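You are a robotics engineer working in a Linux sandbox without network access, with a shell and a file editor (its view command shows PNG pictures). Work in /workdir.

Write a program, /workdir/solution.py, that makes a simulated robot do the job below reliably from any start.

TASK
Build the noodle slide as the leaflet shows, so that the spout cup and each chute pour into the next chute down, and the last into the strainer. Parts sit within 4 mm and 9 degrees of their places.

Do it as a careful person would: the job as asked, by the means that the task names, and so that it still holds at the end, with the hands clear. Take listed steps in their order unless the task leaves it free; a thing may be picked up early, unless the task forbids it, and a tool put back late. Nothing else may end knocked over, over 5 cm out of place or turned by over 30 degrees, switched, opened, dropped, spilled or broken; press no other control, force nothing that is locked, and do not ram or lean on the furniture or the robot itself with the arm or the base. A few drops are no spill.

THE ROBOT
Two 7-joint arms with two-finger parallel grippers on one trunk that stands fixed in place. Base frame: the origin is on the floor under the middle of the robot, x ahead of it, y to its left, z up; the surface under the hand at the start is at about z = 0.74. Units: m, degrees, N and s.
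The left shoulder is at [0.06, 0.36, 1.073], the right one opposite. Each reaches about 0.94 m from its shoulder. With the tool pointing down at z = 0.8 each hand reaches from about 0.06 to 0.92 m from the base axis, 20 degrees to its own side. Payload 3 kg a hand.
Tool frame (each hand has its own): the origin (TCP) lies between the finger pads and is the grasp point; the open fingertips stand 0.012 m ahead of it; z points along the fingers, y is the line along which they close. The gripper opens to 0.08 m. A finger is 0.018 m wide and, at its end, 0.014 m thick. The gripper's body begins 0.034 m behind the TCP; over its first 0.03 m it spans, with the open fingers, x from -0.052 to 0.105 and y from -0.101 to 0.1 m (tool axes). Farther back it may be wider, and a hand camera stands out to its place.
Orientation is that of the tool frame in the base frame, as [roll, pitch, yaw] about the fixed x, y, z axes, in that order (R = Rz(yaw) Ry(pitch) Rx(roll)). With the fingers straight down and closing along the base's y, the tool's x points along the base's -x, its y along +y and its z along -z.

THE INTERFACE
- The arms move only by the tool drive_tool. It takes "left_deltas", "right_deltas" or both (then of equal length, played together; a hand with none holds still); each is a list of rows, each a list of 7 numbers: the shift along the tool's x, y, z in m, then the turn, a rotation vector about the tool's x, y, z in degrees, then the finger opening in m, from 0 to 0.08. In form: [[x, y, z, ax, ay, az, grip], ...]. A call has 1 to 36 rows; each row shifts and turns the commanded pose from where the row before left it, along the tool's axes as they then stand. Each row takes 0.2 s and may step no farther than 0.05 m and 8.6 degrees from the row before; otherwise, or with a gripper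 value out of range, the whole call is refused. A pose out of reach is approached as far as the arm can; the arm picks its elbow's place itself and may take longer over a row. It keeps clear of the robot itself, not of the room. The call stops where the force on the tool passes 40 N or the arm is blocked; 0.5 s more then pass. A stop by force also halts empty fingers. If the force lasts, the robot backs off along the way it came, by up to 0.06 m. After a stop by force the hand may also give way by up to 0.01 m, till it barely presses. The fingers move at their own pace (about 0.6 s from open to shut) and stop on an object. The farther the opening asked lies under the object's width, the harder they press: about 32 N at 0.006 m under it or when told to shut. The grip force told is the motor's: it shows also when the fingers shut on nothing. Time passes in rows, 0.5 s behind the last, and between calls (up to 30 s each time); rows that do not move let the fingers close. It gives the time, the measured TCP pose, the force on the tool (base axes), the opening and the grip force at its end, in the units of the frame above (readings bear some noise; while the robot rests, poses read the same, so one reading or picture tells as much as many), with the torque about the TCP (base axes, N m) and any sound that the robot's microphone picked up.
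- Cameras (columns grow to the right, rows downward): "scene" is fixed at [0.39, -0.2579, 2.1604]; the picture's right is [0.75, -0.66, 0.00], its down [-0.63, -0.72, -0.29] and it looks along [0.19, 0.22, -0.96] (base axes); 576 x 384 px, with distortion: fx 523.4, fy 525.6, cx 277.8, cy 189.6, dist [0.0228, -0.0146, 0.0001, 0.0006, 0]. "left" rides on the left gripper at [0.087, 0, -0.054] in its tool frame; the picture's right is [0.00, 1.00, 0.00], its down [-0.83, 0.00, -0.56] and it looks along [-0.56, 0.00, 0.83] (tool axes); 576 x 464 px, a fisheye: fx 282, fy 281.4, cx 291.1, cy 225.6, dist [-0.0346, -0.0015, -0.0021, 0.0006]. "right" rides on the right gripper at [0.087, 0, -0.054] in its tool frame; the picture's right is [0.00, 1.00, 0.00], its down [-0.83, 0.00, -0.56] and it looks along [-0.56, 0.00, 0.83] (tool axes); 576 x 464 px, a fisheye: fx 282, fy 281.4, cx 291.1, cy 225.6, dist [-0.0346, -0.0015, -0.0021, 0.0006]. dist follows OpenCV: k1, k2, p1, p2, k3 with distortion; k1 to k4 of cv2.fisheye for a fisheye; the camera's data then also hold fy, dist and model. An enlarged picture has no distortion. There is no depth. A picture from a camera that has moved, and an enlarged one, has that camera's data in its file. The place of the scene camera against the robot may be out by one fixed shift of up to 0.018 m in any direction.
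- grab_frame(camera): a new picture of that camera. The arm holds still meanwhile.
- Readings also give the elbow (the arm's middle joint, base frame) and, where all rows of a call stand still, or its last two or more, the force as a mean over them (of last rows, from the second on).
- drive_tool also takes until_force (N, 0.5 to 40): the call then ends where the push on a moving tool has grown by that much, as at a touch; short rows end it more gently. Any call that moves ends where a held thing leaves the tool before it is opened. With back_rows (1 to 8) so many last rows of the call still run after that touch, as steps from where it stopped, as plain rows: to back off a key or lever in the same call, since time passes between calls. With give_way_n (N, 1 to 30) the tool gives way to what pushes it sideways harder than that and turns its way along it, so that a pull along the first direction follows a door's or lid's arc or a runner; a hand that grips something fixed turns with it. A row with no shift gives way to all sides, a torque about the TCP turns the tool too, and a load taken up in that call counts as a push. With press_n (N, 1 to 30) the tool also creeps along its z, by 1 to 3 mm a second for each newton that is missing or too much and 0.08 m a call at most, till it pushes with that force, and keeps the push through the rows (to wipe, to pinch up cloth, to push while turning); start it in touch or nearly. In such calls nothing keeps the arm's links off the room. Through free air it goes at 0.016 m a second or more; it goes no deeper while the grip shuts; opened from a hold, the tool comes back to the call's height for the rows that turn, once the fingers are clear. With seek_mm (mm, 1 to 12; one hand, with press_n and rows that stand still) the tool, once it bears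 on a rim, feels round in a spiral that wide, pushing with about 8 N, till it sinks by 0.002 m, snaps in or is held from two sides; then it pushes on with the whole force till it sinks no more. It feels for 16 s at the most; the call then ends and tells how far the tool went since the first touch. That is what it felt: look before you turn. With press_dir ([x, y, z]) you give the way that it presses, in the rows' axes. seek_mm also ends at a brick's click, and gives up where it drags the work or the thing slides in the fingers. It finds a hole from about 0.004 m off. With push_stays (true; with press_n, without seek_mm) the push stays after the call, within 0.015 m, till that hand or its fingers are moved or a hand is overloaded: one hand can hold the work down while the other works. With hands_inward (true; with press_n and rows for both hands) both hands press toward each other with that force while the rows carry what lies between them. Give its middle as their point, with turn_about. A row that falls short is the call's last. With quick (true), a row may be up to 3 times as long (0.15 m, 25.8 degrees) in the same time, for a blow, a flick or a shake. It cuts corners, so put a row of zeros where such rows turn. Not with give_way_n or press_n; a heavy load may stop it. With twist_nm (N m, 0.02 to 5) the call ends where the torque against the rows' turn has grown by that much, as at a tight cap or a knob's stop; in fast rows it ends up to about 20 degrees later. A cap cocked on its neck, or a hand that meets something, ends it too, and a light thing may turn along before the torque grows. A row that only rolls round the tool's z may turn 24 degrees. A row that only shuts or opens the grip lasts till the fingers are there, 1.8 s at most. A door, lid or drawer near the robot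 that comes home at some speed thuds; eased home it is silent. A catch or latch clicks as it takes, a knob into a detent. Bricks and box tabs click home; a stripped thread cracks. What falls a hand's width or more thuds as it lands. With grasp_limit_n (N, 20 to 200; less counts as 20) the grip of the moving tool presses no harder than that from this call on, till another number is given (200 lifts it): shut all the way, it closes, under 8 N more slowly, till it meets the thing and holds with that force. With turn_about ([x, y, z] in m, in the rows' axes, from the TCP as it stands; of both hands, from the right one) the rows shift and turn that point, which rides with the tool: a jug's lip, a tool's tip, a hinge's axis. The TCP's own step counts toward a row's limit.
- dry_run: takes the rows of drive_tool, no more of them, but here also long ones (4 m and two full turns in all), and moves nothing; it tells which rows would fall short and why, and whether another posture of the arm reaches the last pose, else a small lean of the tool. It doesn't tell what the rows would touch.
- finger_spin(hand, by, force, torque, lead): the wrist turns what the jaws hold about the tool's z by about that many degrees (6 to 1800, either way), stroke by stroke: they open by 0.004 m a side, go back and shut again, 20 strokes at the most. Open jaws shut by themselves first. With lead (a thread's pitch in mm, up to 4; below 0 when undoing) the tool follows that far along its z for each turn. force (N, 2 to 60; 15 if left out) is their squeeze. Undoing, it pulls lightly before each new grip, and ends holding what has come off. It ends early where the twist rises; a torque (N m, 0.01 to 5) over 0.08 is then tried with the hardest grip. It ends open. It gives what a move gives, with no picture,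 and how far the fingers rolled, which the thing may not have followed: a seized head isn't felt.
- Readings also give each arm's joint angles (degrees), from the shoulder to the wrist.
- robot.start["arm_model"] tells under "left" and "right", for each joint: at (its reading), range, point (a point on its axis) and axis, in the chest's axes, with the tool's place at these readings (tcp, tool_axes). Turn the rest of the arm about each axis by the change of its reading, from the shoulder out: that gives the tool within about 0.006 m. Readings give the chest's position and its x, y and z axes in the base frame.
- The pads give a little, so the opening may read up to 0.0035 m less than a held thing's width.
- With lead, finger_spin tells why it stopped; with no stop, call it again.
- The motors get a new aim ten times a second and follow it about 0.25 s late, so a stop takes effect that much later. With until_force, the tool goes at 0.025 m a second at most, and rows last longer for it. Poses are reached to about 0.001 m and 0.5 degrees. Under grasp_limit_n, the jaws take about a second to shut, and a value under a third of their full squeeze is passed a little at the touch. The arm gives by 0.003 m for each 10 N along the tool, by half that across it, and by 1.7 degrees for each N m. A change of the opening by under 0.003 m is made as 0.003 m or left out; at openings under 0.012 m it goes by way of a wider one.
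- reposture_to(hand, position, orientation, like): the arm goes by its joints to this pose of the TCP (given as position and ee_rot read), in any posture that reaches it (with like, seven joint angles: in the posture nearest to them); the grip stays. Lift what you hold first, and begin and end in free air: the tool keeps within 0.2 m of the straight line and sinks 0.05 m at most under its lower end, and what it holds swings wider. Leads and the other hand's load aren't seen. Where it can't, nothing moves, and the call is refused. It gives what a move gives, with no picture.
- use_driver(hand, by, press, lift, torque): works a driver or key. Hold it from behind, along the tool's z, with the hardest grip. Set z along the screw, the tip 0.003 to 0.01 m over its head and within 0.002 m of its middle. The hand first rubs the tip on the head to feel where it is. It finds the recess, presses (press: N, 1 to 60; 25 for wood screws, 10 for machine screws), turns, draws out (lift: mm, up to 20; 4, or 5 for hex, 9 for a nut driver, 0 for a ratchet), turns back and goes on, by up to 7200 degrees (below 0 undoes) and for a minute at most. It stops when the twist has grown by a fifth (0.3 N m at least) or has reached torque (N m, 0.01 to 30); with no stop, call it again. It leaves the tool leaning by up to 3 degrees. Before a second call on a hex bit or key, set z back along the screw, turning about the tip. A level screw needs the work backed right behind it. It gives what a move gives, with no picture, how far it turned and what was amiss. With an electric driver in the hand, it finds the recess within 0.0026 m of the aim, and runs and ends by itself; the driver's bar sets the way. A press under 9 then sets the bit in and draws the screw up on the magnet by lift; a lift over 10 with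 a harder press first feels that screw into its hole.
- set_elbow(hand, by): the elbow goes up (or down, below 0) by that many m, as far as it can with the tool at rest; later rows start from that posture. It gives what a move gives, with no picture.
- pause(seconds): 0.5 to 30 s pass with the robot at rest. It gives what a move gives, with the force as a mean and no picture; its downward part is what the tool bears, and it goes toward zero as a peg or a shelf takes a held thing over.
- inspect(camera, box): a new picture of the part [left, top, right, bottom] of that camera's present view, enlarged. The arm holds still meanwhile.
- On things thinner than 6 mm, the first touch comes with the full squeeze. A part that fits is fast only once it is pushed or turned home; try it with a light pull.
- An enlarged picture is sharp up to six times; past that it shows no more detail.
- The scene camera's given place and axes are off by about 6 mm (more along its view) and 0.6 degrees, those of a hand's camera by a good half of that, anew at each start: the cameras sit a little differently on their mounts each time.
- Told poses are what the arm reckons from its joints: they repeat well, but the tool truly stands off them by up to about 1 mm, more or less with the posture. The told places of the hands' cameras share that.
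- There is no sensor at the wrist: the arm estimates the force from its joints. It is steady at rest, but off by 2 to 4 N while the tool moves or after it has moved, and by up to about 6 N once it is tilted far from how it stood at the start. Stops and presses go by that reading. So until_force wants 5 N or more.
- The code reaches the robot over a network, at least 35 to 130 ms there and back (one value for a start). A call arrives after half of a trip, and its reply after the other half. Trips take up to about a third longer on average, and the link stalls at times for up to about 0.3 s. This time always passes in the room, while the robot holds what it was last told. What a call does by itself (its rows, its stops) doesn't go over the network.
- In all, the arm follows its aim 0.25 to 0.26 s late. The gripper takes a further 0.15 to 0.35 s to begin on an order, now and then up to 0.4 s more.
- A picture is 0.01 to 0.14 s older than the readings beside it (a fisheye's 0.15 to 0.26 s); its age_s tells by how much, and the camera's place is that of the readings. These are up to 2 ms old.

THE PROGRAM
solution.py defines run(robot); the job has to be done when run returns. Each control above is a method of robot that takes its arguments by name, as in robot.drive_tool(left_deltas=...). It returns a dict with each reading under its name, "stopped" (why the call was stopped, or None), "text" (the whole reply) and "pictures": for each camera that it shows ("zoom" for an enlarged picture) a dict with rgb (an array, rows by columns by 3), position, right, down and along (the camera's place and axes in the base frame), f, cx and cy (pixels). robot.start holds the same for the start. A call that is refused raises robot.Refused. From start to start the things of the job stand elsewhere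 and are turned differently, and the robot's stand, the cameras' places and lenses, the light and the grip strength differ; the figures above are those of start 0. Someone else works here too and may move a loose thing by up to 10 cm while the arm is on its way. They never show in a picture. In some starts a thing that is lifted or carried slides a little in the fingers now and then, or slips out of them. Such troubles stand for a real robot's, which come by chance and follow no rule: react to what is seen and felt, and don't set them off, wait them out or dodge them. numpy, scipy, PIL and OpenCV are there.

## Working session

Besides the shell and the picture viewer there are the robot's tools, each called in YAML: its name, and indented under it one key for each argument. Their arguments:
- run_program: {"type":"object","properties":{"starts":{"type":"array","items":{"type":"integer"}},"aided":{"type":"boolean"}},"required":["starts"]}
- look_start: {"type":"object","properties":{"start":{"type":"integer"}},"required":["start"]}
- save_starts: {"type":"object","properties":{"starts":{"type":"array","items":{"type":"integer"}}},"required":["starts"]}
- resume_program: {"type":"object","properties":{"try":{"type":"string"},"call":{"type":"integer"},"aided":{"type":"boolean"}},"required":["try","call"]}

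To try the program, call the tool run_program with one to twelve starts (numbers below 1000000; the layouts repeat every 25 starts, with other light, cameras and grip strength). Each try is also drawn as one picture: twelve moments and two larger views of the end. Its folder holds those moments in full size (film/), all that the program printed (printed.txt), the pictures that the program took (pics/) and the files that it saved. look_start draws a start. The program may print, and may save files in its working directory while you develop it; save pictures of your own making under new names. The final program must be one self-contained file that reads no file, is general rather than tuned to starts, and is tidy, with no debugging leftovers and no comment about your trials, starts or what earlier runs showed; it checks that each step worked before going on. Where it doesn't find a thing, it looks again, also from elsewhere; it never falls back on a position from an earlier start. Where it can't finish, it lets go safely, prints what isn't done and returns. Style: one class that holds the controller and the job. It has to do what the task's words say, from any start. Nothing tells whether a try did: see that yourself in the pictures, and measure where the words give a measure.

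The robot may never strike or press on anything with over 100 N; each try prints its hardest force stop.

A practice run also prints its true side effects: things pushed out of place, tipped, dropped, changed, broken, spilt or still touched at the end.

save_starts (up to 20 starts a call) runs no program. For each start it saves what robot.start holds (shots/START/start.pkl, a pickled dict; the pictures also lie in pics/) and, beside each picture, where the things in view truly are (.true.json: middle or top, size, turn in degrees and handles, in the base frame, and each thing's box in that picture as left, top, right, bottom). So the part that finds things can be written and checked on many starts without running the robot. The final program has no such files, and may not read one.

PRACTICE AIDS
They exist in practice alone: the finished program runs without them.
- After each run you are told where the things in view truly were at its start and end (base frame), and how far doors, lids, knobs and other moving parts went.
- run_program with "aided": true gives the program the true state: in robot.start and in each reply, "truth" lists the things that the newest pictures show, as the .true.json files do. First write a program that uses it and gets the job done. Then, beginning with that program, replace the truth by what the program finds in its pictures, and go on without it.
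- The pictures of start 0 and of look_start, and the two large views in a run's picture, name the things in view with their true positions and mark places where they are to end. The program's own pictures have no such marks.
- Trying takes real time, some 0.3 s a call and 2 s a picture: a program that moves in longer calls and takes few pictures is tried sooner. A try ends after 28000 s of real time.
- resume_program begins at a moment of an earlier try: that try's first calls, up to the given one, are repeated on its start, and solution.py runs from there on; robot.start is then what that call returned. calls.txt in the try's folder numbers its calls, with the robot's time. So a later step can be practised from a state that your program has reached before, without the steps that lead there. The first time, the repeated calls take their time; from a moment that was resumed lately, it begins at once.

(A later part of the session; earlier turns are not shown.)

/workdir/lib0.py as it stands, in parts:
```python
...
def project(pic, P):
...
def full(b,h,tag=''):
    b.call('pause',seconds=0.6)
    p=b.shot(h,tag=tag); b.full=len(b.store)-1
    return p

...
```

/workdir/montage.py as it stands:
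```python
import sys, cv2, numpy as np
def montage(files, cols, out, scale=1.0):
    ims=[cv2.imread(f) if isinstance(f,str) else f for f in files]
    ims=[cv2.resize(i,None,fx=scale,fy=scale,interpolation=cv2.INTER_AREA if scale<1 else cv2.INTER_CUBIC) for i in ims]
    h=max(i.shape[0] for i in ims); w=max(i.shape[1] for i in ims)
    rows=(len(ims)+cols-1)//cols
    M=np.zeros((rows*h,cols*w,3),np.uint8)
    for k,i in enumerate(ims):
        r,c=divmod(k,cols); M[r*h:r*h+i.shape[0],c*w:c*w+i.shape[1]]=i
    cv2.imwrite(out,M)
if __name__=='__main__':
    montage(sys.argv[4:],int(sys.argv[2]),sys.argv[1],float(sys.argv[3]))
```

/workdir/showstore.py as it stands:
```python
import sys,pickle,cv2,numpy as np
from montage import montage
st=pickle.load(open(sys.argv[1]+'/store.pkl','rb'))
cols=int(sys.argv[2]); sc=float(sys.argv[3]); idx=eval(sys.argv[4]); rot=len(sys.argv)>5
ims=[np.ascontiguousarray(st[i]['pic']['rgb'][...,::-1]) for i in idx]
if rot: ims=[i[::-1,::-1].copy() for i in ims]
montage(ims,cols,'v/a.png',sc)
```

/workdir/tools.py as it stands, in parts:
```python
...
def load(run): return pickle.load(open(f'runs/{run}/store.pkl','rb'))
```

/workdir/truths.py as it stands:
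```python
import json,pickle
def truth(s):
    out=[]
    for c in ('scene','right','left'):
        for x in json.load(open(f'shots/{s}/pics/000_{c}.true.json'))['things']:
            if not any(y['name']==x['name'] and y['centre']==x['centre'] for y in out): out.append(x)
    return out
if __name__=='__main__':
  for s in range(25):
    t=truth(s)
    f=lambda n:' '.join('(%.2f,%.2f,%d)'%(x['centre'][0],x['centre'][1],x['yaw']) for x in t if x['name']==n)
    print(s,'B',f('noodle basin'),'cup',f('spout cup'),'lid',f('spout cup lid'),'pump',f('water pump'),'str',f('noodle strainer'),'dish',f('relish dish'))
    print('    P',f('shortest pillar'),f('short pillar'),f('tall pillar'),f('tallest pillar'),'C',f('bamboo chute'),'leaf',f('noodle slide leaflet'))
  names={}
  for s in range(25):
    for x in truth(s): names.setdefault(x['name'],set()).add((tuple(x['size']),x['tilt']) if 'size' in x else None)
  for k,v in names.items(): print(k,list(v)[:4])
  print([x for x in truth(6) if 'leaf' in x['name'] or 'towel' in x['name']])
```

```bash
cd /workdir; python3 - <<'E'
import pickle,numpy as np
from truths import truth
for s in (0,3,6,10,13,15,17,20):
    st=pickle.load(open(f'runs/013_start{s}/store.pkl','rb'))
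    seen={}
    for o in st:
        for x in o['truth']: seen[x['name']]=x
    print(s,seen['noodle basin']['centre'],{k:v for k,v in seen.get('noodle slide leaflet',{}).items() if k not in('name','box')},'cup',seen['spout cup']['centre'],seen['spout cup']['foot_top_z'],seen['water pump']['foot_top_z'])
print(seen.keys())
for s in range(25):
    t=truth(s); f=lambda n:[(x['centre'][:2],x['yaw']) for x in t if x['name']==n]
    print(s,[x['foot_top_z'][0] for x in t if x['name']=='noodle basin'],f('noodle basin'),f('blue tray'),f('cream tray'))
st=pickle.load(open('shots/3/start.pkl','rb')); print(st['arm_model']['left']); print(st['chest position'])
E
```

```text
0 [0.765, 0.031, 0.756] {} cup [0.802, -0.202, 0.775] [0.744, 0.806] [0.744, 0.799]
3 [0.827, -0.001, 0.756] {} cup [0.853, -0.244, 0.775] [0.744, 0.806] [0.744, 0.799]
6 [0.791, -0.022, 0.756] {} cup [0.934, -0.348, 0.771] [0.74, 0.802] [0.74, 0.795]
10 [0.796, -0.132, 0.756] {} cup [0.85, -0.424, 0.775] [0.744, 0.806] [0.74, 0.795]
13 [0.743, -0.119, 0.756] {'centre': [1.067, -0.189, 0.873], 'size': [0.42, 0.193, 0.265], 'yaw': -82.0, 'tilt': 0, 'foot_top_z': [0.74, 1.005]} cup [0.81, -0.367, 0.775] [0.744, 0.806] [0.74, 0.795]
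15 [0.78, 0.041, 0.756] {'centre': [1.072, 0.0, 0.873], 'size': [0.42, 0.193, 0.265], 'yaw': -93.0, 'tilt': 0, 'foot_top_z': [0.74, 1.005]} cup [0.881, -0.233, 0.771] [0.74, 0.802] [0.744, 0.799]
17 [0.778, 0.029, 0.756] {} cup [0.889, -0.229, 0.771] [0.74, 0.802] [0.744, 0.799]
20 [0.792, -0.067, 0.756] {} cup [0.925, -0.288, 0.771] [0.74, 0.802] [0.744, 0.799]
dict_keys(['noodle basin', 'shortest pillar', 'short pillar', 'tall pillar', 'tallest pillar', 'bamboo chute', 'spout cup', 'spout cup lid', 'water pump', 'noodle strainer', 'relish dish', 'blue tray', 'cream tray', 'yellow t-shirt', 'tea towel'])
0 [0.74] [([0.765, 0.031], -92.0)] [([0.695, -0.27], -90.0)] [([0.645, 0.357], 2.0)]
1 [0.74] [([0.758, 0.061], -91.0)] [] [([0.653, 0.425], -5.0)]
2 [0.74] [([0.767, 0.012], -87.0)] [([0.695, -0.27], -90.0)] [([0.651, 0.355], 3.0)]
3 [0.74] [([0.827, -0.001], -10.0)] [([0.744, -0.268], -93.0)] [([0.705, 0.35], 0.0)]
4 [0.74] [([0.741, -0.075], -87.0)] [([0.695, -0.37], -90.0)] [([0.655, 0.25], 0.0)]
5 [0.74] [([0.737, -0.113], -94.0)] [([0.695, -0.42], -90.0)] [([0.657, 0.215], 0.0)]
6 [0.74] [([0.791, -0.022], -167.0)] [] [([0.709, 0.292], 0.0)]
7 [0.74] [([0.753, 0.07], -87.0)] [([0.695, -0.22], -90.0)] [([0.655, 0.4], 0.0)]
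8 [0.74] [([0.772, -0.026], -83.0)] [([0.693, -0.316], -90.0)] [([0.653, 0.312], -5.0)]
9 [0.74] [([0.749, 0.015], -91.0)] [([0.695, -0.27], -90.0)] [([0.655, 0.35], 0.0)]
10 [0.74] [([0.796, -0.132], 178.0)] [] [([0.706, 0.214], 1.0)]
11 [0.74] [([0.785, -0.08], -90.0)] [([0.745, -0.37], -90.0)] [([0.707, 0.25], -3.0)]
12 [0.74] [([0.752, 0.082], -94.0)] [([0.7, -0.238], -86.0)] [([0.651, 0.417], 3.0)]
13 [0.74] [([0.743, -0.119], -93.0)] [([0.695, -0.42], -90.0)] [([0.637, 0.212], 0.0)]
14 [0.74] [([0.835, -0.036], -94.0)] [([0.745, -0.32], -90.0)] [([0.697, 0.311], -2.0)]
15 [0.74] [([0.78, 0.041], -171.0)] [([0.686, -0.281], -85.0)] [([0.642, 0.368], 1.0)]
16 [0.74] [([0.757, 0.0], -84.0)] [([0.695, -0.32], -90.0)] [([0.644, 0.337], 1.0)]
17 [0.74] [([0.778, 0.029], -99.0)] [([0.693, -0.274], -91.0)] [([0.656, 0.368], -2.0)]
18 [0.74] [([0.805, 0.025], 167.0)] [([0.745, -0.32], -90.0)] [([0.698, 0.343], -1.0)]
19 [0.74] [([0.759, -0.057], 172.0)] [([0.695, -0.331], -91.0)] [([0.638, 0.3], 0.0)]
20 [0.74] [([0.792, -0.067], -94.0)] [([0.745, -0.37], -90.0)] [([0.705, 0.262], 2.0)]
21 [0.74] [([0.805, 0.024], -92.0)] [([0.745, -0.27], -90.0)] [([0.705, 0.35], 0.0)]
22 [0.74] [([0.757, -0.119], -91.0)] [([0.712, -0.417], -94.0)] [([0.651, 0.205], 1.0)]
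23 [0.74] [([0.775, -0.056], 166.0)] [([0.693, -0.365], -89.0)] [([0.651, 0.284], -4.0)]
24 [0.74] [([0.793, 0.039], -88.0)] [([0.694, -0.252], -90.0)] [([0.663, 0.366], 1.0)]
{'at': [5.39, 0.23, -0.74, 131.46, -0.01, 48.35, 4.62], 'range': [[-164.0, 164.0], [-99.0, 99.0], [-164.0, 164.0], [6.0, 174.0], [-164.0, 164.0], [-33.0, 179.0], [-209.0, 119.0]], 'point': [[0.06, 0.36, 0.0], [0.06, 0.36, 0.0], [0.0613, 0.3599, 0.316], [0.1435, 0.3532, 0.3157], [0.484, 0.3255, 0.1219], [0.484, 0.3255, 0.1219], [0.5716, 0.3184, 0.0148]], 'axis': [[0.0, 0.0, -1.0], [0.094, 0.9956, 0.0], [-0.004, 0.0004, -1.0], [0.0811, 0.9967, 0.0001], [-0.7443, 0.0605, 0.6651], [0.0812, 0.9967, 0.0002], [0.0007, -0.0002, 1.0]], 'slides': [False, False, False, False, False, False, False], 'tcp': [0.5715, 0.3184, -0.0852], 'tool_axes': [[-1.0, 0.0006, 0.0007], [0.0006, 1.0, 0.0002], [-0.0007, 0.0002, -1.0]]}
[-0.0002, 0.0002, 1.0728]
```

```bash
cd /workdir; cat > src/10_geometry.py <<'E'
# ---------------------------------------------------------------- poses

def pose(place=(0, 0, 0), turn=(0, 0, 0)):
    """4 x 4 poses from places and rotation vectors in degrees; either may be a stack."""
    place, turn = np.broadcast_arrays(np.array(place, float), np.array(turn, float))
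    out = np.tile(np.eye(4), place.shape[:-1] + (1, 1))
    matrices = Rotation.from_rotvec(np.radians(turn).reshape(-1, 3)).as_matrix()
    out[..., :3, :3] = matrices.reshape(place.shape + (3,))
    out[..., :3, 3] = place
    return out


def upright(place=(0, 0, 0), yaw=0.0):
    return pose(place, np.multiply.outer(yaw, UP))


def pointing(place=(0, 0, 0), yaw=0.0, tilt=0.0):
    """A tool pose: fingers down, then leaned away from the camera's side, then turned."""
    return upright(place, yaw) @ pose(turn=np.multiply.outer(180.0 - np.array(tilt), [0, 1, 0]))


def raised(at, height):
    return pose(np.multiply.outer(height, UP)) @ at


def nudged(at, steps):
    """The pose shifted and turned about its own origin, by steps in the base axes."""
    out = pose(turn=steps[..., 3:]) @ at
    out[..., :3, 3] = at[..., :3, 3] + steps[..., :3]
    return out


def inverse(at):
    return np.linalg.inv(at)


def apply(at, points):
    return np.asarray(points, float) @ at[..., :3, :3].swapaxes(-1, -2) + at[..., None, :3, 3]


def place_of(at):
    return at[..., :3, 3]


def yaw_of(at):
    return np.degrees(np.arctan2(at[..., 1, 0], at[..., 0, 0]))


def lean_of(at):
    return np.degrees(np.arccos(np.clip(at[..., 2, 2], -1, 1)))


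def turn_of(at):
    return np.degrees(Rotation.from_matrix(at[..., :3, :3]).as_rotvec())


def wrap(angle, period=360.0):
    return (angle + period / 2) % period - period / 2


def length(vectors):
    return np.sqrt(np.sum(np.square(vectors), axis=-1))


def unit(vectors):
    return vectors / (length(vectors)[..., None] + 1e-12)


def dot(first, second):
    return np.sum(first * second, axis=-1)


def spread_evenly(weights, count):
    """Indices of so many items, each drawn by its weight."""
    total = np.cumsum(weights)
    return np.searchsorted(total, (np.arange(count) + 0.5) / count * total[-1])


# ---------------------------------------------------------------- solids

def solid(outline, colour=None, place=(0, 0, 0), turn=(0, 0, 0), form="round", core=(0, 0), drawn=True):
    """A body swept round its z axis from an outline of (radius, height) pairs, all in mm.

    The colour is one name, or one for each side of the outline. The form is "round",
    "half" (only y <= 0 is there) or "square". A core stretches the body by that much to
    both sides along x and y. The edges of a drawn body are sharp enough to measure by.
    """
    outline, core = np.array(outline, float) * MM, np.array(core, float) * MM
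    reach = core + outline[:, 0].max()
    return Record(
        outline=outline, form=form, core=core, drawn=drawn, pose=pose(np.array(place) * MM, turn),
        colours=colour if isinstance(colour, tuple) else (colour,) * len(outline),
        low=np.array([-reach[0], -reach[1], outline[:, 1].min()]),
        high=np.array([reach[0], 0.0 if form == "half" else reach[1], outline[:, 1].max()]))


def block(low, high, colour=None, turn=(0, 0, 0)):
    """A box between two corners in mm, turned about its middle."""
    middle, half = np.add(high, low) / 2, np.subtract(high, low) / 2
    side = half[:2].min()
    outline = [(0, -half[2]), (side, -half[2]), (side, half[2]), (0, half[2])]
    return solid(outline, colour, middle, turn, "square", half[:2] - side)


def sides(outline):
    return zip(outline, np.roll(outline, -1, 0))


def ring(body, radius, height, spacing):
    """Evenly spaced points and their tangents on one ring of a solid."""
    if body.form == "half":
        angle = np.linspace(-np.pi, 0, 33)
        line = radius * np.stack([np.cos(angle), np.sin(angle)], 1)
    elif body.form == "square" or radius <= 0:
        line = np.array([(1, 1), (-1, 1), (-1, -1), (1, -1), (1, 1)]) * (body.core + radius)
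    else:
        angle = (np.arange(65) + 0.5) * np.pi / 32
        circle = np.stack([np.cos(angle), np.sin(angle)], 1)
        line = radius * circle + np.sign(circle) * body.core
    return along_line(np.column_stack([line, np.full(len(line), height)]), spacing)


def along_line(line, spacing):
    pieces = np.diff(line, axis=0)
    ends = np.cumsum(length(pieces))
    count = int(ends[-1] / spacing + 0.5)
    way = (np.arange(count) + 0.5) * ends[-1] / max(count, 1)
    piece = np.searchsorted(ends, way)
    tangents = unit(pieces)[piece]
    return line[piece + 1] - tangents * (ends[piece] - way)[:, None], tangents


def surface(solids, spacing):
    """Points on the solids, with their normals and colours."""
    points, normals, colours = [], [], []
    for body in solids:
        outline = body.outline.copy()
        outline[outline[:, 0] == 0, 0] = -body.core.min()
        for (first, second), colour in zip(sides(outline), body.colours):
            rows = int(np.ceil(length(second - first) / spacing))
            out, up = unit(second - first)[::-1] * [1, -1]
            for share in (np.arange(rows) + 0.5) / rows:
                on, tangents = ring(body, *(first + share * (second - first)), spacing)
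                points.append(apply(body.pose, on))
                normals.append((out * np.cross(tangents, UP) + up * UP) @ body.pose[:3, :3].T)
                colours += [colour or ""] * len(on)
    return np.concatenate(points), np.concatenate(normals), np.array(colours)


def upright_lines(body, first, second, eye):
    """The lines between two rings that show as edges: corners, cut lips and silhouettes."""
    angles, stretch = [], 1.0
    if body.form == "square" and first[0] and second[0]:
        angles, stretch = list(np.radians([45, 135, 225, 315])), 2 ** 0.5
    elif body.form == "half" and (first[0] or second[0]):
        angles = [0.0, np.pi]
    if body.form != "square" and first[0] and second[0] and second[1] > first[1] and not body.core.any():
        radius = first[0] + (second[0] - first[0]) * (eye[2] - first[1]) / (second[1] - first[1])
        if abs(radius) < length(eye[:2]):
            grazing = np.arctan2(eye[1], eye[0]) + np.array([-1, 1]) * np.arccos(radius / length(eye[:2]))
            angles += [angle for angle in grazing if body.form == "round" or np.sin(angle) < 0]
    ways = [stretch * np.array([np.cos(angle), np.sin(angle)]) for angle in angles]
    return [np.array([[*(way * radius + np.sign(way) * body.core), height] for radius, height in (first, second)])
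            for way in ways]


def edges(solids, eye, spacing):
    """Points and tangents on the drawn solids' edges, as seen from the eye."""
    points, tangents = [], []
    for body in solids:
        seen_from = apply(inverse(body.pose), eye)[0]
        for first, second in sides(body.outline) if body.drawn else ():
            pieces = [ring(body, *first, spacing)] if first[0] else []
            pieces += [along_line(line, spacing) for line in upright_lines(body, first, second, seen_from)]
            points += [apply(body.pose, on) for on, _ in pieces]
            tangents += [along @ body.pose[:3, :3].T for _, along in pieces]
    return np.concatenate(points), np.concatenate(tangents)


def solid_distance(body, points):
    """Signed distance to a solid from points in its own frame."""
    flat = np.maximum(np.abs(points[:, :2]) - body.core, 0)
    radius = flat.max(1) if body.form == "square" else length(flat)
    nearest, inside = np.full(len(points), np.inf), np.zeros(len(points), bool)
    closed = np.where((body.outline == 0) & [True, False], -1.0, body.outline)
    for (r0, z0), (r1, z1) in sides(closed):
        dr, dz, wr, wz = r1 - r0, z1 - z0, radius - r0, points[:, 2] - z0
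        share = np.clip((wr * dr + wz * dz) / (dr * dr + dz * dz), 0, 1)
        nearest = np.minimum(nearest, (wr - share * dr) ** 2 + (wz - share * dz) ** 2)
        if dz:
            inside ^= ((wz < 0) != (wz < dz)) & (wr < wz * dr / dz)
    distance = np.sqrt(nearest) * np.where(inside, -1, 1)
    return np.maximum(distance, points[:, 1]) if body.form == "half" else distance


def placed(solids, at):
    """The solids, each with the pose that takes base points into its own frame."""
    return [(body, inverse(at @ body.pose)) for body in solids]


def touches(balls, bodies):
    """Whether any of the balls (x, y, z, radius) cuts one of the placed solids."""
    low, high = (balls[:, :3] - balls[:, 3:]).min(0), (balls[:, :3] + balls[:, 3:]).max(0)
    for body, into in bodies:
        middle = (np.add(body.low, body.high) / 2 - place_of(into)) @ into[:3, :3]
        half = (body.high - body.low) / 2 @ np.abs(into[:3, :3])
        if (middle + half < low).any() or (middle - half > high).any():
            continue
        near = balls[(np.abs(balls[:, :3] - middle) < half + balls[:, 3:]).all(1)]
        if len(near) and (solid_distance(body, apply(into, near[:, :3])) < near[:, 3]).any():
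            return True
    return False


def hidden(points, eye, bodies):
    """Which points the placed solids hide from the eye."""
    out = np.zeros(len(points), bool)
    rays, distance = unit(eye - points), length(eye - points)
    for body, into in bodies:
        start, ray = apply(into, points), rays @ into[:3, :3].T + 1e-9
        to_low, to_high = (body.low - start) / ray, (body.high - start) / ray
        enter = np.maximum(np.minimum(to_low, to_high).max(1), 1.0 * MM)
        leave = np.minimum(np.maximum(to_low, to_high).min(1), distance)
        cut = np.flatnonzero((leave > enter) & ~out)
        if len(cut):
            chord = (leave - enter)[cut]
            steps = np.linspace(0, 1, int(np.clip(chord.max() / (1.5 * MM), 3, 40)))
            along = enter[cut, None] + chord[:, None] * steps
            samples = start[cut, None] + along[..., None] * ray[cut, None]
            depth = solid_distance(body, samples.reshape(-1, 3)).reshape(along.shape)
            out[cut] = depth.min(1) < -0.3 * MM
    return out
E
python3 - <<'E'
import pickle
for f in ('X1','X2'):
    X=pickle.load(open(f'/workdir/{f}.pkl','rb')); print(f,{k:round(float(v),1) for k,v in X.items() if k[0]!='v'})
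E
python3 showstore.py runs/013_start3 3 1.0 "[1,5,11]" r
```

```text
X1 {'p0x': -105.5, 'p0y': 65.4, 'p1x': 4.4, 'p1y': 66.0, 'p2x': 89.7, 'p2y': 8.6, 'p3x': 38.2, 'p3y': -74.6, 'p4x': -110.1, 'p4y': 3.5, 'sx': -57.8, 'sy': -64.2, 'd0x': -38.2, 'd0y': 11.9, 'd1x': 25.8, 'd1y': -3.8, 'fl': 6.2, 'br0': 15.9, 'br1': 15.2, 'bh': 12.3, 'pw': 6.0, 'pt': 4.5, 'ph': 15.1, 'pc': 3.2, 'sro': 28.8, 'sri': 25.1, 'sh': 12.3, 'dro': 21.1, 'dri': 17.3, 'dh': 30.3, 'dw': 24.2, 'cR': 23.0, 'cr': 20.0, 'cg': 22.0, 'cL0': -75.0, 'cL1': 75.0, 'cw': 3.0, 'cs': 7.0, 'cz': 43.8, 'stR': 15.0, 'pR': 13.0, 'h0': 34.0, 'h1': 83.0, 'h2': 132.0, 'h3': 169.0, 'uf': 17.0, 'ufh': 17.0, 'uR': 27.0, 'ur': 24.0, 'uh': 62.0, 'spz': 42.0, 'spR': 8.0, 'spr': 5.5, 'spL': 52.0, 'sps': 7.0, 'lR': 28.0, 'lz0': 6.0, 'lz1': 10.0, 'lp': 23.0, 'lk0': 6.8, 'lk1': 7.8, 'lkh': 24.0, 'mR': 22.0, 'mz': 47.0, 'mc': 22.5, 'mh': 52.0, 'mb': 7.0, 'mbh': 55.0, 'tr0': 22.5, 'tz': 8.0, 'tR': 31.0, 'tri': 28.4, 'th': 41.0, 'er0': 15.0, 'ez': 5.0, 'eR': 21.5, 'eri': 19.0, 'eh': 27.0, 'Rx': 2.7, 'Ry': -4.2, 'Rz': -2.1, 'Ra': -0.2, 'Rb': -0.3, 'Rc': 0.5, 'Lx': -0.9, 'Ly': 4.9, 'Lz': -3.0, 'La': -0.1, 'Lb': 0.4, 'Lc': 0.2, 'B_x': 765.0, 'B_y': 31.0, 'B_z': 740.0, 'B_w': -92.0}
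X2 {'p0x': -105.5, 'p0y': 65.4, 'p1x': 4.4, 'p1y': 66.0, 'p2x': 89.7, 'p2y': 8.6, 'p3x': 38.2, 'p3y': -74.6, 'p4x': -110.1, 'p4y': 3.5, 'sx': -57.8, 'sy': -64.2, 'd0x': -38.2, 'd0y': 11.9, 'd1x': 25.8, 'd1y': -3.8, 'fl': 6.2, 'br0': 15.9, 'br1': 15.2, 'bh': 12.3, 'pw': 6.0, 'pt': 4.5, 'ph': 15.1, 'pc': 3.2, 'sro': 28.8, 'sri': 25.1, 'sh': 12.3, 'dro': 21.1, 'dri': 17.3, 'dh': 30.3, 'dw': 24.2, 'cR': 23.1, 'cr': 19.9, 'cg': 22.0, 'cL0': -75.6, 'cL1': 75.0, 'cw': 3.4, 'cs': 7.9, 'cz': 42.9, 'stR': 15.3, 'pR': 12.7, 'h0': 35.0, 'h1': 83.3, 'h2': 133.3, 'h3': 168.9, 'uf': 17.0, 'ufh': 17.1, 'uR': 27.0, 'ur': 23.9, 'uh': 62.1, 'spz': 41.6, 'spR': 8.0, 'spr': 6.2, 'spL': 52.7, 'sps': 7.1, 'lR': 27.9, 'lz0': 6.8, 'lz1': 10.7, 'lp': 23.1, 'lk0': 6.7, 'lk1': 7.7, 'lkh': 24.1, 'mR': 22.1, 'mz': 45.9, 'mc': 22.4, 'mh': 51.2, 'mb': 6.8, 'mbh': 54.6, 'tr0': 22.5, 'tz': 7.5, 'tR': 31.1, 'tri': 28.4, 'th': 40.2, 'er0': 15.0, 'ez': 5.7, 'eR': 21.7, 'eri': 19.2, 'eh': 26.8, 'Rx': 2.7, 'Ry': -4.2, 'Rz': -1.6, 'Ra': -0.2, 'Rb': -0.3, 'Rc': 0.5, 'Lx': -0.9, 'Ly': 4.9, 'Lz': -4.1, 'La': -0.1, 'Lb': 0.4, 'Lc': 0.2, 'B_x': 765.0, 'B_y': 31.0, 'B_z': 740.0, 'B_w': -92.0, 'cup_x': 810.8, 'cup_y': -192.1, 'cup_z': 743.7, 'cup_w': -129.1, 'lid_x': 684.4, 'lid_y': -308.4, 'lid_z': 743.7, 'lid_w': 0.0, 'pump_x': 804.7, 'pump_y': -319.5, 'pump_z': 743.7, 'pump_w': 0.0, 'str_x': 690.5, 'str_y': -225.2, 'str_z': 743.7, 'str_w': 0.0, 'dish_x': 567.5, 'dish_y': -222.0, 'dish_z': 743.7, 'dish_w': 0.0, 'c0_x': 649.4, 'c0_y': 251.6, 'c0_z': 743.7, 'c0_w': 2.0, 'c1_x': 679.6, 'c1_y': 257.6, 'c1_z': 743.7, 'c1_w': 2.3, 'q0_x': 724.4, 'q0_y': 478.1, 'q0_z': 743.7, 'q0_w': 2.0, 'q1_x': 668.1, 'q1_y': 475.4, 'q1_z': 743.7, 'q1_w': 2.0, 'q3_x': 555.6, 'q3_y': 470.8, 'q3_z': 743.7, 'q3_w': 2.0, 'q2_x': 611.9, 'q2_y':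 472.5, 'q2_z': 743.7, 'q2_w': 2.0}
```

View /workdir/v/a.png

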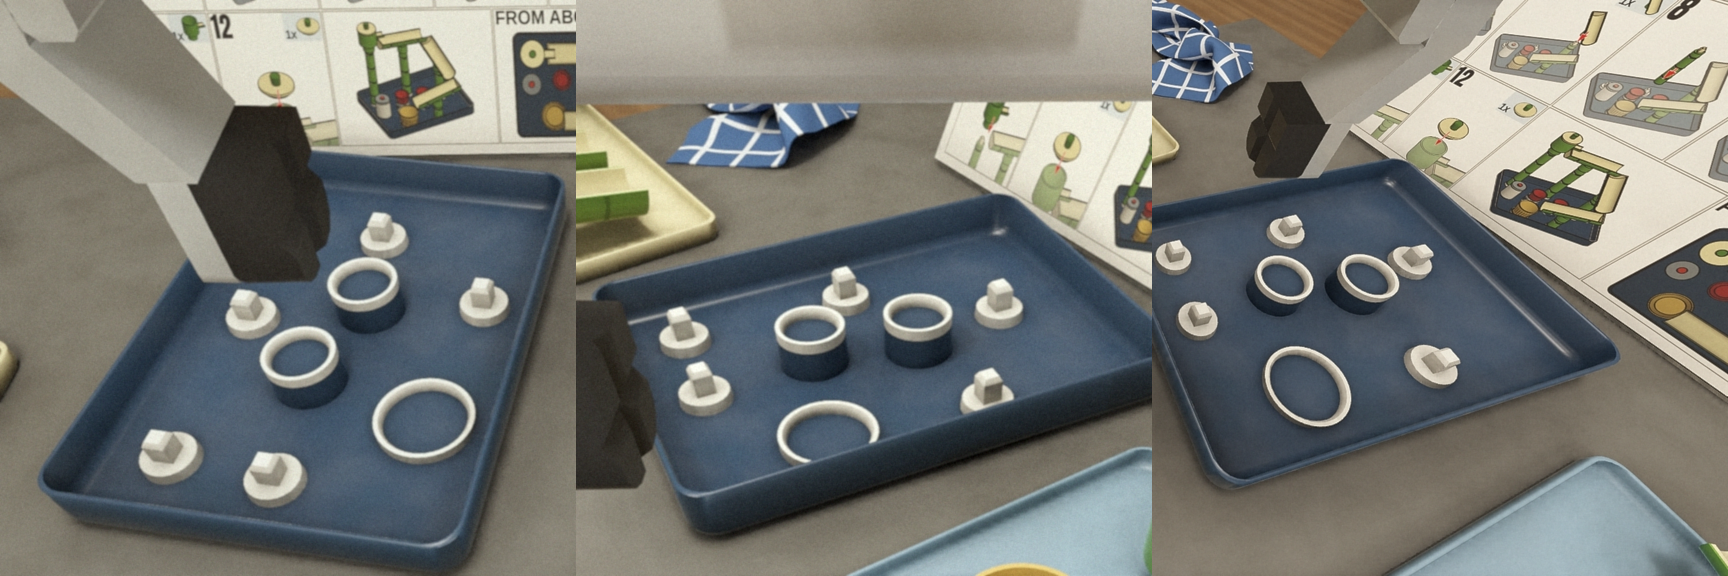

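```bash
cd /workdir; cat > src/00_head.py <<'E'
"""Builds the noodle slide with two arms, in the order of its leaflet.

Every thing is a model made of a few solids. The hand cameras find each model by its colours
and measure it by its edges; the same solids keep the hands clear of whatever stands about.
Lengths are in m and angles in degrees, except in the models, which are given in mm.
"""
from functools import lru_cache
from types import SimpleNamespace as Record

import cv2
import numpy as np
from scipy.spatial.transform import Rotation

MM = 0.001
UP = np.array([0.0, 0.0, 1.0])
HANDS = ("right", "left")
TABLE_HEIGHT = 0.74
TRAY_FLOOR = 3.7 * MM
WIDE_OPEN = 0.08


E
cat > src/20_kit.py <<'E'


# ---------------------------------------------------------------- the kit

def cylinder(radius, low, high, colour=None, **more):
    return solid([(0, low), (radius, low), (radius, high), (0, high)], colour, **more)


def hoop(inner, outer, low, high, colour, **more):
    return solid([(inner, low), (outer, low), (outer, high), (inner, high)], colour, **more)


def peg(place, colour):
    return solid([(0, 0), (6, 0), (6, 12), (4.5, 15), (0, 15)], colour, place, form="square")


def gutter(outline, colours, height, slope):
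    """A half pipe that falls along +x."""
    lying = pose(turn=(0, slope, 0)) @ pose(turn=(0, 0, 90)) @ pose(turn=(90, 0, 0))
    return solid(outline, colours, (0, 0, height), turn_of(lying), "half")


def bowl(foot, foot_height, outer, inner, height, colour):
    wall = outer - inner
    outline = [(0, 0), (foot, 0), (foot, foot_height), (outer, height), (inner, height),
               (foot - wall, foot_height), (0, foot_height)]
    return [solid(outline, colour)]


def tray(size, colour):
    outline = [(0, 0), (12, 0), (12, 14), (9, 14), (9, 3.7), (0, 3.7)]
    return [solid(outline, colour, core=np.array(size) / 2 - 12)]


def hold(height, width, period=AZIMUTH_STEP, cost=0.0):
    """Where fingers take a part: on its axis at this height, closing along its y or a period on."""
    return Record(height=height * MM, width=width * MM, period=period, cost=cost)


def pillar(height):
    solids = [cylinder(12.7, 0, height, "green"), peg((0, 0, height), "cream")]
    return Record(solids=solids, period=90, depth=15 * MM,
                  holds=[hold(height + 14, 12, 90), hold(height - 8, 25.5, cost=2.0)])


PEGS = {"pump": (-110.1, 3.5), "shortest pillar": (38.2, -74.6), "short pillar": (89.7, 8.6),
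        "tall pillar": (4.4, 66.0), "tallest pillar": (-105.5, 65.4)}
PILLARS = {"shortest pillar": 35, "short pillar": 84, "tall pillar": 133, "tallest pillar": 170}
STRAINER_RING = (-57.8, -64.2)
DISH_RINGS = ((-38.2, 11.9), (25.8, -3.8))
BASIN_HALF = np.array([150.0, 110.0])

BASIN = [solid([(0, 0), (15, 0), (15, 32), (12, 32), (12, 6), (0, 6)], "navy", core=BASIN_HALF - 15, drawn=False),
         hoop(25.1, 28.8, 6, 12.2, "white", place=(*STRAINER_RING, 0)),
         *(solid([(0, 6), (15.9, 6), (15.2, 12.2), (0, 12.2)], "white", (*spot, 0)) for spot in PEGS.values()),
         *(peg((*spot, 12.2), "white") for spot in PEGS.values()),
         *(hoop(17.3, 21.1, 24.2, 30.2, "white", place=(*spot, 0)) for spot in DISH_RINGS),
         *(cylinder(21.1, 6, 24.2, "navy", place=(*spot, 0), drawn=False) for spot in DISH_RINGS)]

# A period is the turn after which a thing fits again; a depth is how far it sinks into its seat.
KINDS = {
    "basin": Record(solids=BASIN, period=360),
    "blue tray": Record(solids=tray((300, 220), "blue"), period=180),
    "cream tray": Record(solids=tray((230, 300), "cream"), period=180),
    "leaflet": Record(solids=[block((-2, -210, -8), (2, 210, 274), "white", (0, 20, 0))], period=360),
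    **{name: pillar(height) for name, height in PILLARS.items()},
    "chute": Record(
        solids=[gutter([(0, -75.5), (23, -75.5), (23, 75), (20, 75), (20, -72.2), (0, -72.2)],
                       ("cream", "green", "cream", "cream", "cream", "cream"), 43, 8),
                cylinder(15.2, 0, 19, "green", drawn=False)],
        period=360, depth=15 * MM, holds=[hold(43, 46, 180)]),
    "spout cup": Record(
        solids=[solid([(0, 0), (17, 0), (17, 17), (27, 17), (27, 62), (24, 62), (24, 24), (0, 24)], "green"),
                gutter([(6.1, 27), (8, 27), (8, 52.7), (6.1, 52.7)], ("cream", "green", "cream", "cream"), 41.6, 7)],
        period=360, depth=15 * MM, holds=[hold(52, 54)]),
    "strainer": Record(solids=bowl(22.5, 7.5, 31, 28.4, 40.2, "yellow"), period=0, depth=6 * MM,
                       holds=[hold(38, 62)]),
    "dish": Record(solids=bowl(15, 5.7, 21.6, 19.1, 26.8, "red"), period=0, depth=6 * MM, holds=[hold(25, 43)]),
    "pump": Record(
        solids=[solid([(0, 0), (22.1, 0), (22.1, 46), (22.4, 51.2), (0, 51.2)], "white"),
                cylinder(6.8, 51.2, 54.6, "red")],
        period=90, depth=15 * MM, holds=[hold(40, 44.5)]),
    "lid": Record(
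        solids=[solid([(0, 0), (23, 0), (23, 6.8), (28, 6.8), (28, 10.7), (0, 10.7)], "cream"),
                solid([(0, 10.7), (6.7, 10.7), (7.7, 24.2), (0, 24.2)], "green")],
        period=0, depth=7 * MM, holds=[hold(25, 15)]),
}


def seat(spot, height, yaw=0.0):
    return upright(np.array([*spot, height]) * MM, yaw)


def on_pillar(name, yaw, above=0.0):
    return seat(PEGS[name], 12 + PILLARS[name] + above, yaw)


# The leaflet's steps: which kind of part goes where, in the basin's frame.
STEPS = [
    ("pump", seat(PEGS["pump"], 12)),
    ("strainer", seat(STRAINER_RING, 6)),
    ("dish", seat(DISH_RINGS[0], 24)),
    ("dish", seat(DISH_RINGS[1], 24)),
    ("shortest pillar", seat(PEGS["shortest pillar"], 12)),
    ("chute", on_pillar("shortest pillar", 180)),
    ("short pillar", seat(PEGS["short pillar"], 12)),
    ("chute", on_pillar("short pillar", -90)),
    ("tall pillar", seat(PEGS["tall pillar"], 12)),
    ("chute", on_pillar("tall pillar", 0)),
    ("tallest pillar", seat(PEGS["tallest pillar"], 12)),
    ("spout cup", on_pillar("tallest pillar", 0)),
    ("lid", on_pillar("tallest pillar", 0, above=55.2)),
]
E
sed -i 's/^WIDE_OPEN = 0.08/WIDE_OPEN = 0.08\nAZIMUTH_STEP = 15/' src/00_head.py
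cat > devlib.py <<'E'
import pickle,glob,numpy as np
def build(files=None,extra=''):
    src=''.join(open(f).read() for f in (files or sorted(glob.glob('/workdir/src/*.py'))))+extra
    return src
NAMES={'noodle basin':'basin','bamboo chute':'chute','spout cup lid':'lid','water pump':'pump','noodle strainer':'strainer','relish dish':'dish','noodle slide leaflet':'leaflet'}
OFF={'chute':-0.0014,'spout cup':0.0128}
def true_things(truth,G):
    out=[]
    for x in truth:
        n=NAMES.get(x['name'],x['name'])
        if n not in G['KINDS'] or 'centre' not in x: continue
        yaw=x['yaw']+(90 if n in('blue tray','leaflet') else 0)
        c=np.array(x['centre']); z=x['foot_top_z'][0]; z=0.7437 if abs(z-0.744)<1e-4 else z
        o=OFF.get(n,0)+(0.048 if n=='leaflet' else 0)
        out.append((n,G['upright']([c[0]-o*np.cos(np.radians(yaw)),c[1]-o*np.sin(np.radians(yaw)),z],yaw)))
    return out
def merged(st):
    out=[]
    for o in st:
        for x in o['truth']:
            if not any(y['name']==x['name'] and np.linalg.norm(np.subtract(y.get('centre',0),x.get('centre',0)))<0.02 for y in out): out.append(x)
    return out
E
cat > colours.py <<'E'
from devlib import *
from lib0 import project
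import cv2
exec(build())
np.set_printoptions(precision=2,suppress=True,linewidth=200)
allf={}
for s in (0,3,6,10,13,15,17,20):
    st=pickle.load(open(f'runs/013_start{s}/store.pkl','rb')); TT=true_things(merged(st),globals())
    bodies=[b for n,a in TT for b in placed(KINDS[n].solids,a)]
    for cam,idx in (('R',(0,2,4)),('L',(8,10,12))):
        F={}
        for i in idx:
            p=st[i]['pic']; eye=np.array(p['position']); im=cv2.GaussianBlur(p['rgb'].astype(np.float32),(0,0),0.7)
            F.setdefault('body',[]).append(im[425:455,200:380].reshape(-1,3)[::20])
            for n,a in TT:
                P,N,C=surface(KINDS[n].solids,0.004 if n not in('basin','leaflet','blue tray','cream tray') else 0.008); P=apply(a,P); N=N@a[:3,:3].T
                ok=dot(N,unit(eye-P))>0.4; P,C=P[ok],C[ok]
                uv=project(p,P); ok=(uv[:,1]>5)&(uv[:,1]<290)&(np.hypot(uv[:,0]-291,uv[:,1]-225)<270)
                P,C,uv=P[ok],C[ok],uv[ok]
                if not len(P): continue
                ok=~hidden(P,eye,bodies); C,uv=C[ok],uv[ok].astype(int)
                for c in set(C): F.setdefault((n.split()[-1] if 'tray' not in n else 'tray')+':'+c,[]).append(im[uv[C==c,1],uv[C==c,0]])
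        F={k:np.log(np.concatenate(v)+8) for k,v in F.items()}
        f=lambda L:np.stack([L[:,0]-L[:,1],L[:,2]-L[:,1],L.mean(1)],1)
        body=np.median(f(F['body']),0)
        w=f(F['basin:white']); w=np.median(w[w[:,2]>np.percentile(w[:,2],60)],0)
        print(s,cam,'body',body,'white',w,'white-body',w-body)
        for k,v in F.items(): allf.setdefault(k,[]).append(f(v)-w)
for k in sorted(allf):
    A=np.concatenate(allf[k]); med=np.array([np.median(a,0) for a in allf[k] if len(a)>10])
    print('%-16s'%k,len(A),'p15',np.percentile(A,15,0),'p50',np.percentile(A,50,0),'p85',np.percentile(A,85,0),'sd of med',med.std(0))
E
python3 colours.py
```

```text
0 R body [ 0.09 -0.06  4.83] white [ 0.04 -0.04  5.23] white-body [-0.04  0.02  0.41]
0 L body [ 0.06 -0.05  4.79] white [ 0.02 -0.02  5.12] white-body [-0.04  0.03  0.33]
3 R body [ 0.05 -0.1   5.1 ] white [ 0.   -0.06  5.38] white-body [-0.05  0.04  0.29]
3 L body [ 0.08 -0.13  4.98] white [ 0.03 -0.07  5.26] white-body [-0.05  0.06  0.28]
6 R body [ 0.09 -0.11  4.88] white [ 0.03 -0.06  5.27] white-body [-0.06  0.05  0.4 ]
6 L body [ 0.08 -0.13  4.76] white [ 0.03 -0.07  5.21] white-body [-0.06  0.05  0.44]
10 R body [ 0.05 -0.09  5.01] white [ 0.01 -0.05  5.35] white-body [-0.04  0.04  0.34]
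10 L body [ 0.09 -0.11  4.81] white [ 0.03 -0.04  5.33] white-body [-0.06  0.07  0.52]
13 R body [ 0.11 -0.15  4.74] white [ 0.06 -0.1   5.25] white-body [-0.05  0.05  0.5 ]
13 L body [ 0.14 -0.17  4.74] white [ 0.08 -0.11  5.23] white-body [-0.06  0.06  0.49]
15 R body [ 0.07 -0.11  4.88] white [ 0.03 -0.07  5.15] white-body [-0.04  0.04  0.28]
15 L body [ 0.07 -0.14  4.89] white [ 0.03 -0.08  5.1 ] white-body [-0.04  0.06  0.21]
17 R body [ 0.06 -0.08  4.78] white [ 0.04 -0.07  5.18] white-body [-0.02  0.02  0.4 ]
17 L body [ 0.12 -0.18  4.89] white [ 0.07 -0.1   5.13] white-body [-0.05  0.07  0.24]
20 R body [ 0.06 -0.08  5.1 ] white [ 0.02 -0.04  5.44] white-body [-0.05  0.04  0.34]
20 L body [ 0.08 -0.12  4.83] white [ 0.03 -0.06  5.23] white-body [-0.05  0.06  0.4 ]
basin:navy       33789 p15 [-0.23  0.14 -1.19] p50 [-0.18  0.23 -0.85] p85 [-0.11  0.26 -0.69] sd of med [0.01 0.01 0.04]
basin:white      5170 p15 [-0.07 -0.02 -0.62] p50 [-0.01  0.01 -0.17] p85 [0.01 0.1  0.03] sd of med [0.   0.01 0.05]
body             12960 p15 [ 0.03 -0.1  -0.5 ] p50 [ 0.05 -0.05 -0.37] p85 [ 0.07 -0.01 -0.2 ] sd of med [0.01 0.02 0.09]
chute:cream      26844 p15 [ 0.03 -0.28 -0.27] p50 [ 0.04 -0.22 -0.11] p85 [ 0.06 -0.18  0.01] sd of med [0.   0.01 0.03]
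chute:green      3626 p15 [-0.15 -0.71 -1.25] p50 [-0.08 -0.53 -0.85] p85 [-0.   -0.24 -0.17] sd of med [0.03 0.1  0.31]
cup:cream        246 p15 [-0.07 -0.25 -0.43] p50 [ 0.02 -0.2  -0.21] p85 [ 0.04 -0.13 -0.08] sd of med [0.04 0.04 0.06]
cup:green        3395 p15 [-0.35 -0.83 -1.34] p50 [-0.31 -0.64 -0.89] p85 [-0.19 -0.31 -0.64] sd of med [0.06 0.11 0.12]
dish:red         5829 p15 [ 0.26 -0.18 -1.74] p50 [ 0.99 -0.06 -1.31] p85 [ 1.42  0.08 -0.55] sd of med [0.24 0.07 0.12]
leaflet:white    863 p15 [-0.01 -0.16 -0.47] p50 [ 0.01 -0.02 -0.03] p85 [ 0.02 -0.01  0.09] sd of med [0.   0.   0.04]
lid:cream        2750 p15 [-0.04 -0.18 -0.25] p50 [ 0.01 -0.13  0.01] p85 [ 0.03 -0.06  0.08] sd of med [0.02 0.03 0.09]
lid:green        390 p15 [-0.23 -0.66 -0.86] p50 [-0.15 -0.49 -0.55] p85 [-0.01 -0.18 -0.15] sd of med [0.04 0.14 0.12]
pillar:cream     1647 p15 [-0.06 -0.47 -0.71] p50 [ 0.04 -0.28 -0.35] p85 [ 0.08 -0.2  -0.07] sd of med [0.02 0.03 0.09]
pillar:green     6907 p15 [-0.27 -0.79 -1.13] p50 [-0.22 -0.71 -0.89] p85 [-0.06 -0.5  -0.66] sd of med [0.06 0.12 0.16]
pump:red         156 p15 [ 0.05 -0.21 -0.7 ] p50 [ 0.33 -0.04 -0.47] p85 [ 0.83  0.01 -0.19] sd of med [0.21 0.06 0.17]
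pump:white       3809 p15 [-0.03 -0.04 -0.42] p50 [-0.01 -0.   -0.25] p85 [ 0.02  0.03 -0.13] sd of med [0.02 0.02 0.09]
strainer:yellow  6467 p15 [ 0.06 -0.69 -0.93] p50 [ 0.16 -0.5  -0.66] p85 [ 0.25 -0.24 -0.33] sd of med [0.04 0.09 0.07]
tray:blue        23215 p15 [-0.16  0.08 -0.54] p50 [-0.14  0.1  -0.22] p85 [-0.1   0.12 -0.09] sd of med [0.01 0.01 0.05]
tray:cream       20671 p15 [ 0.03 -0.27 -0.66] p50 [ 0.04 -0.18 -0.18] p85 [ 0.06 -0.14  0.01] sd of med [0.   0.01 0.05]
```

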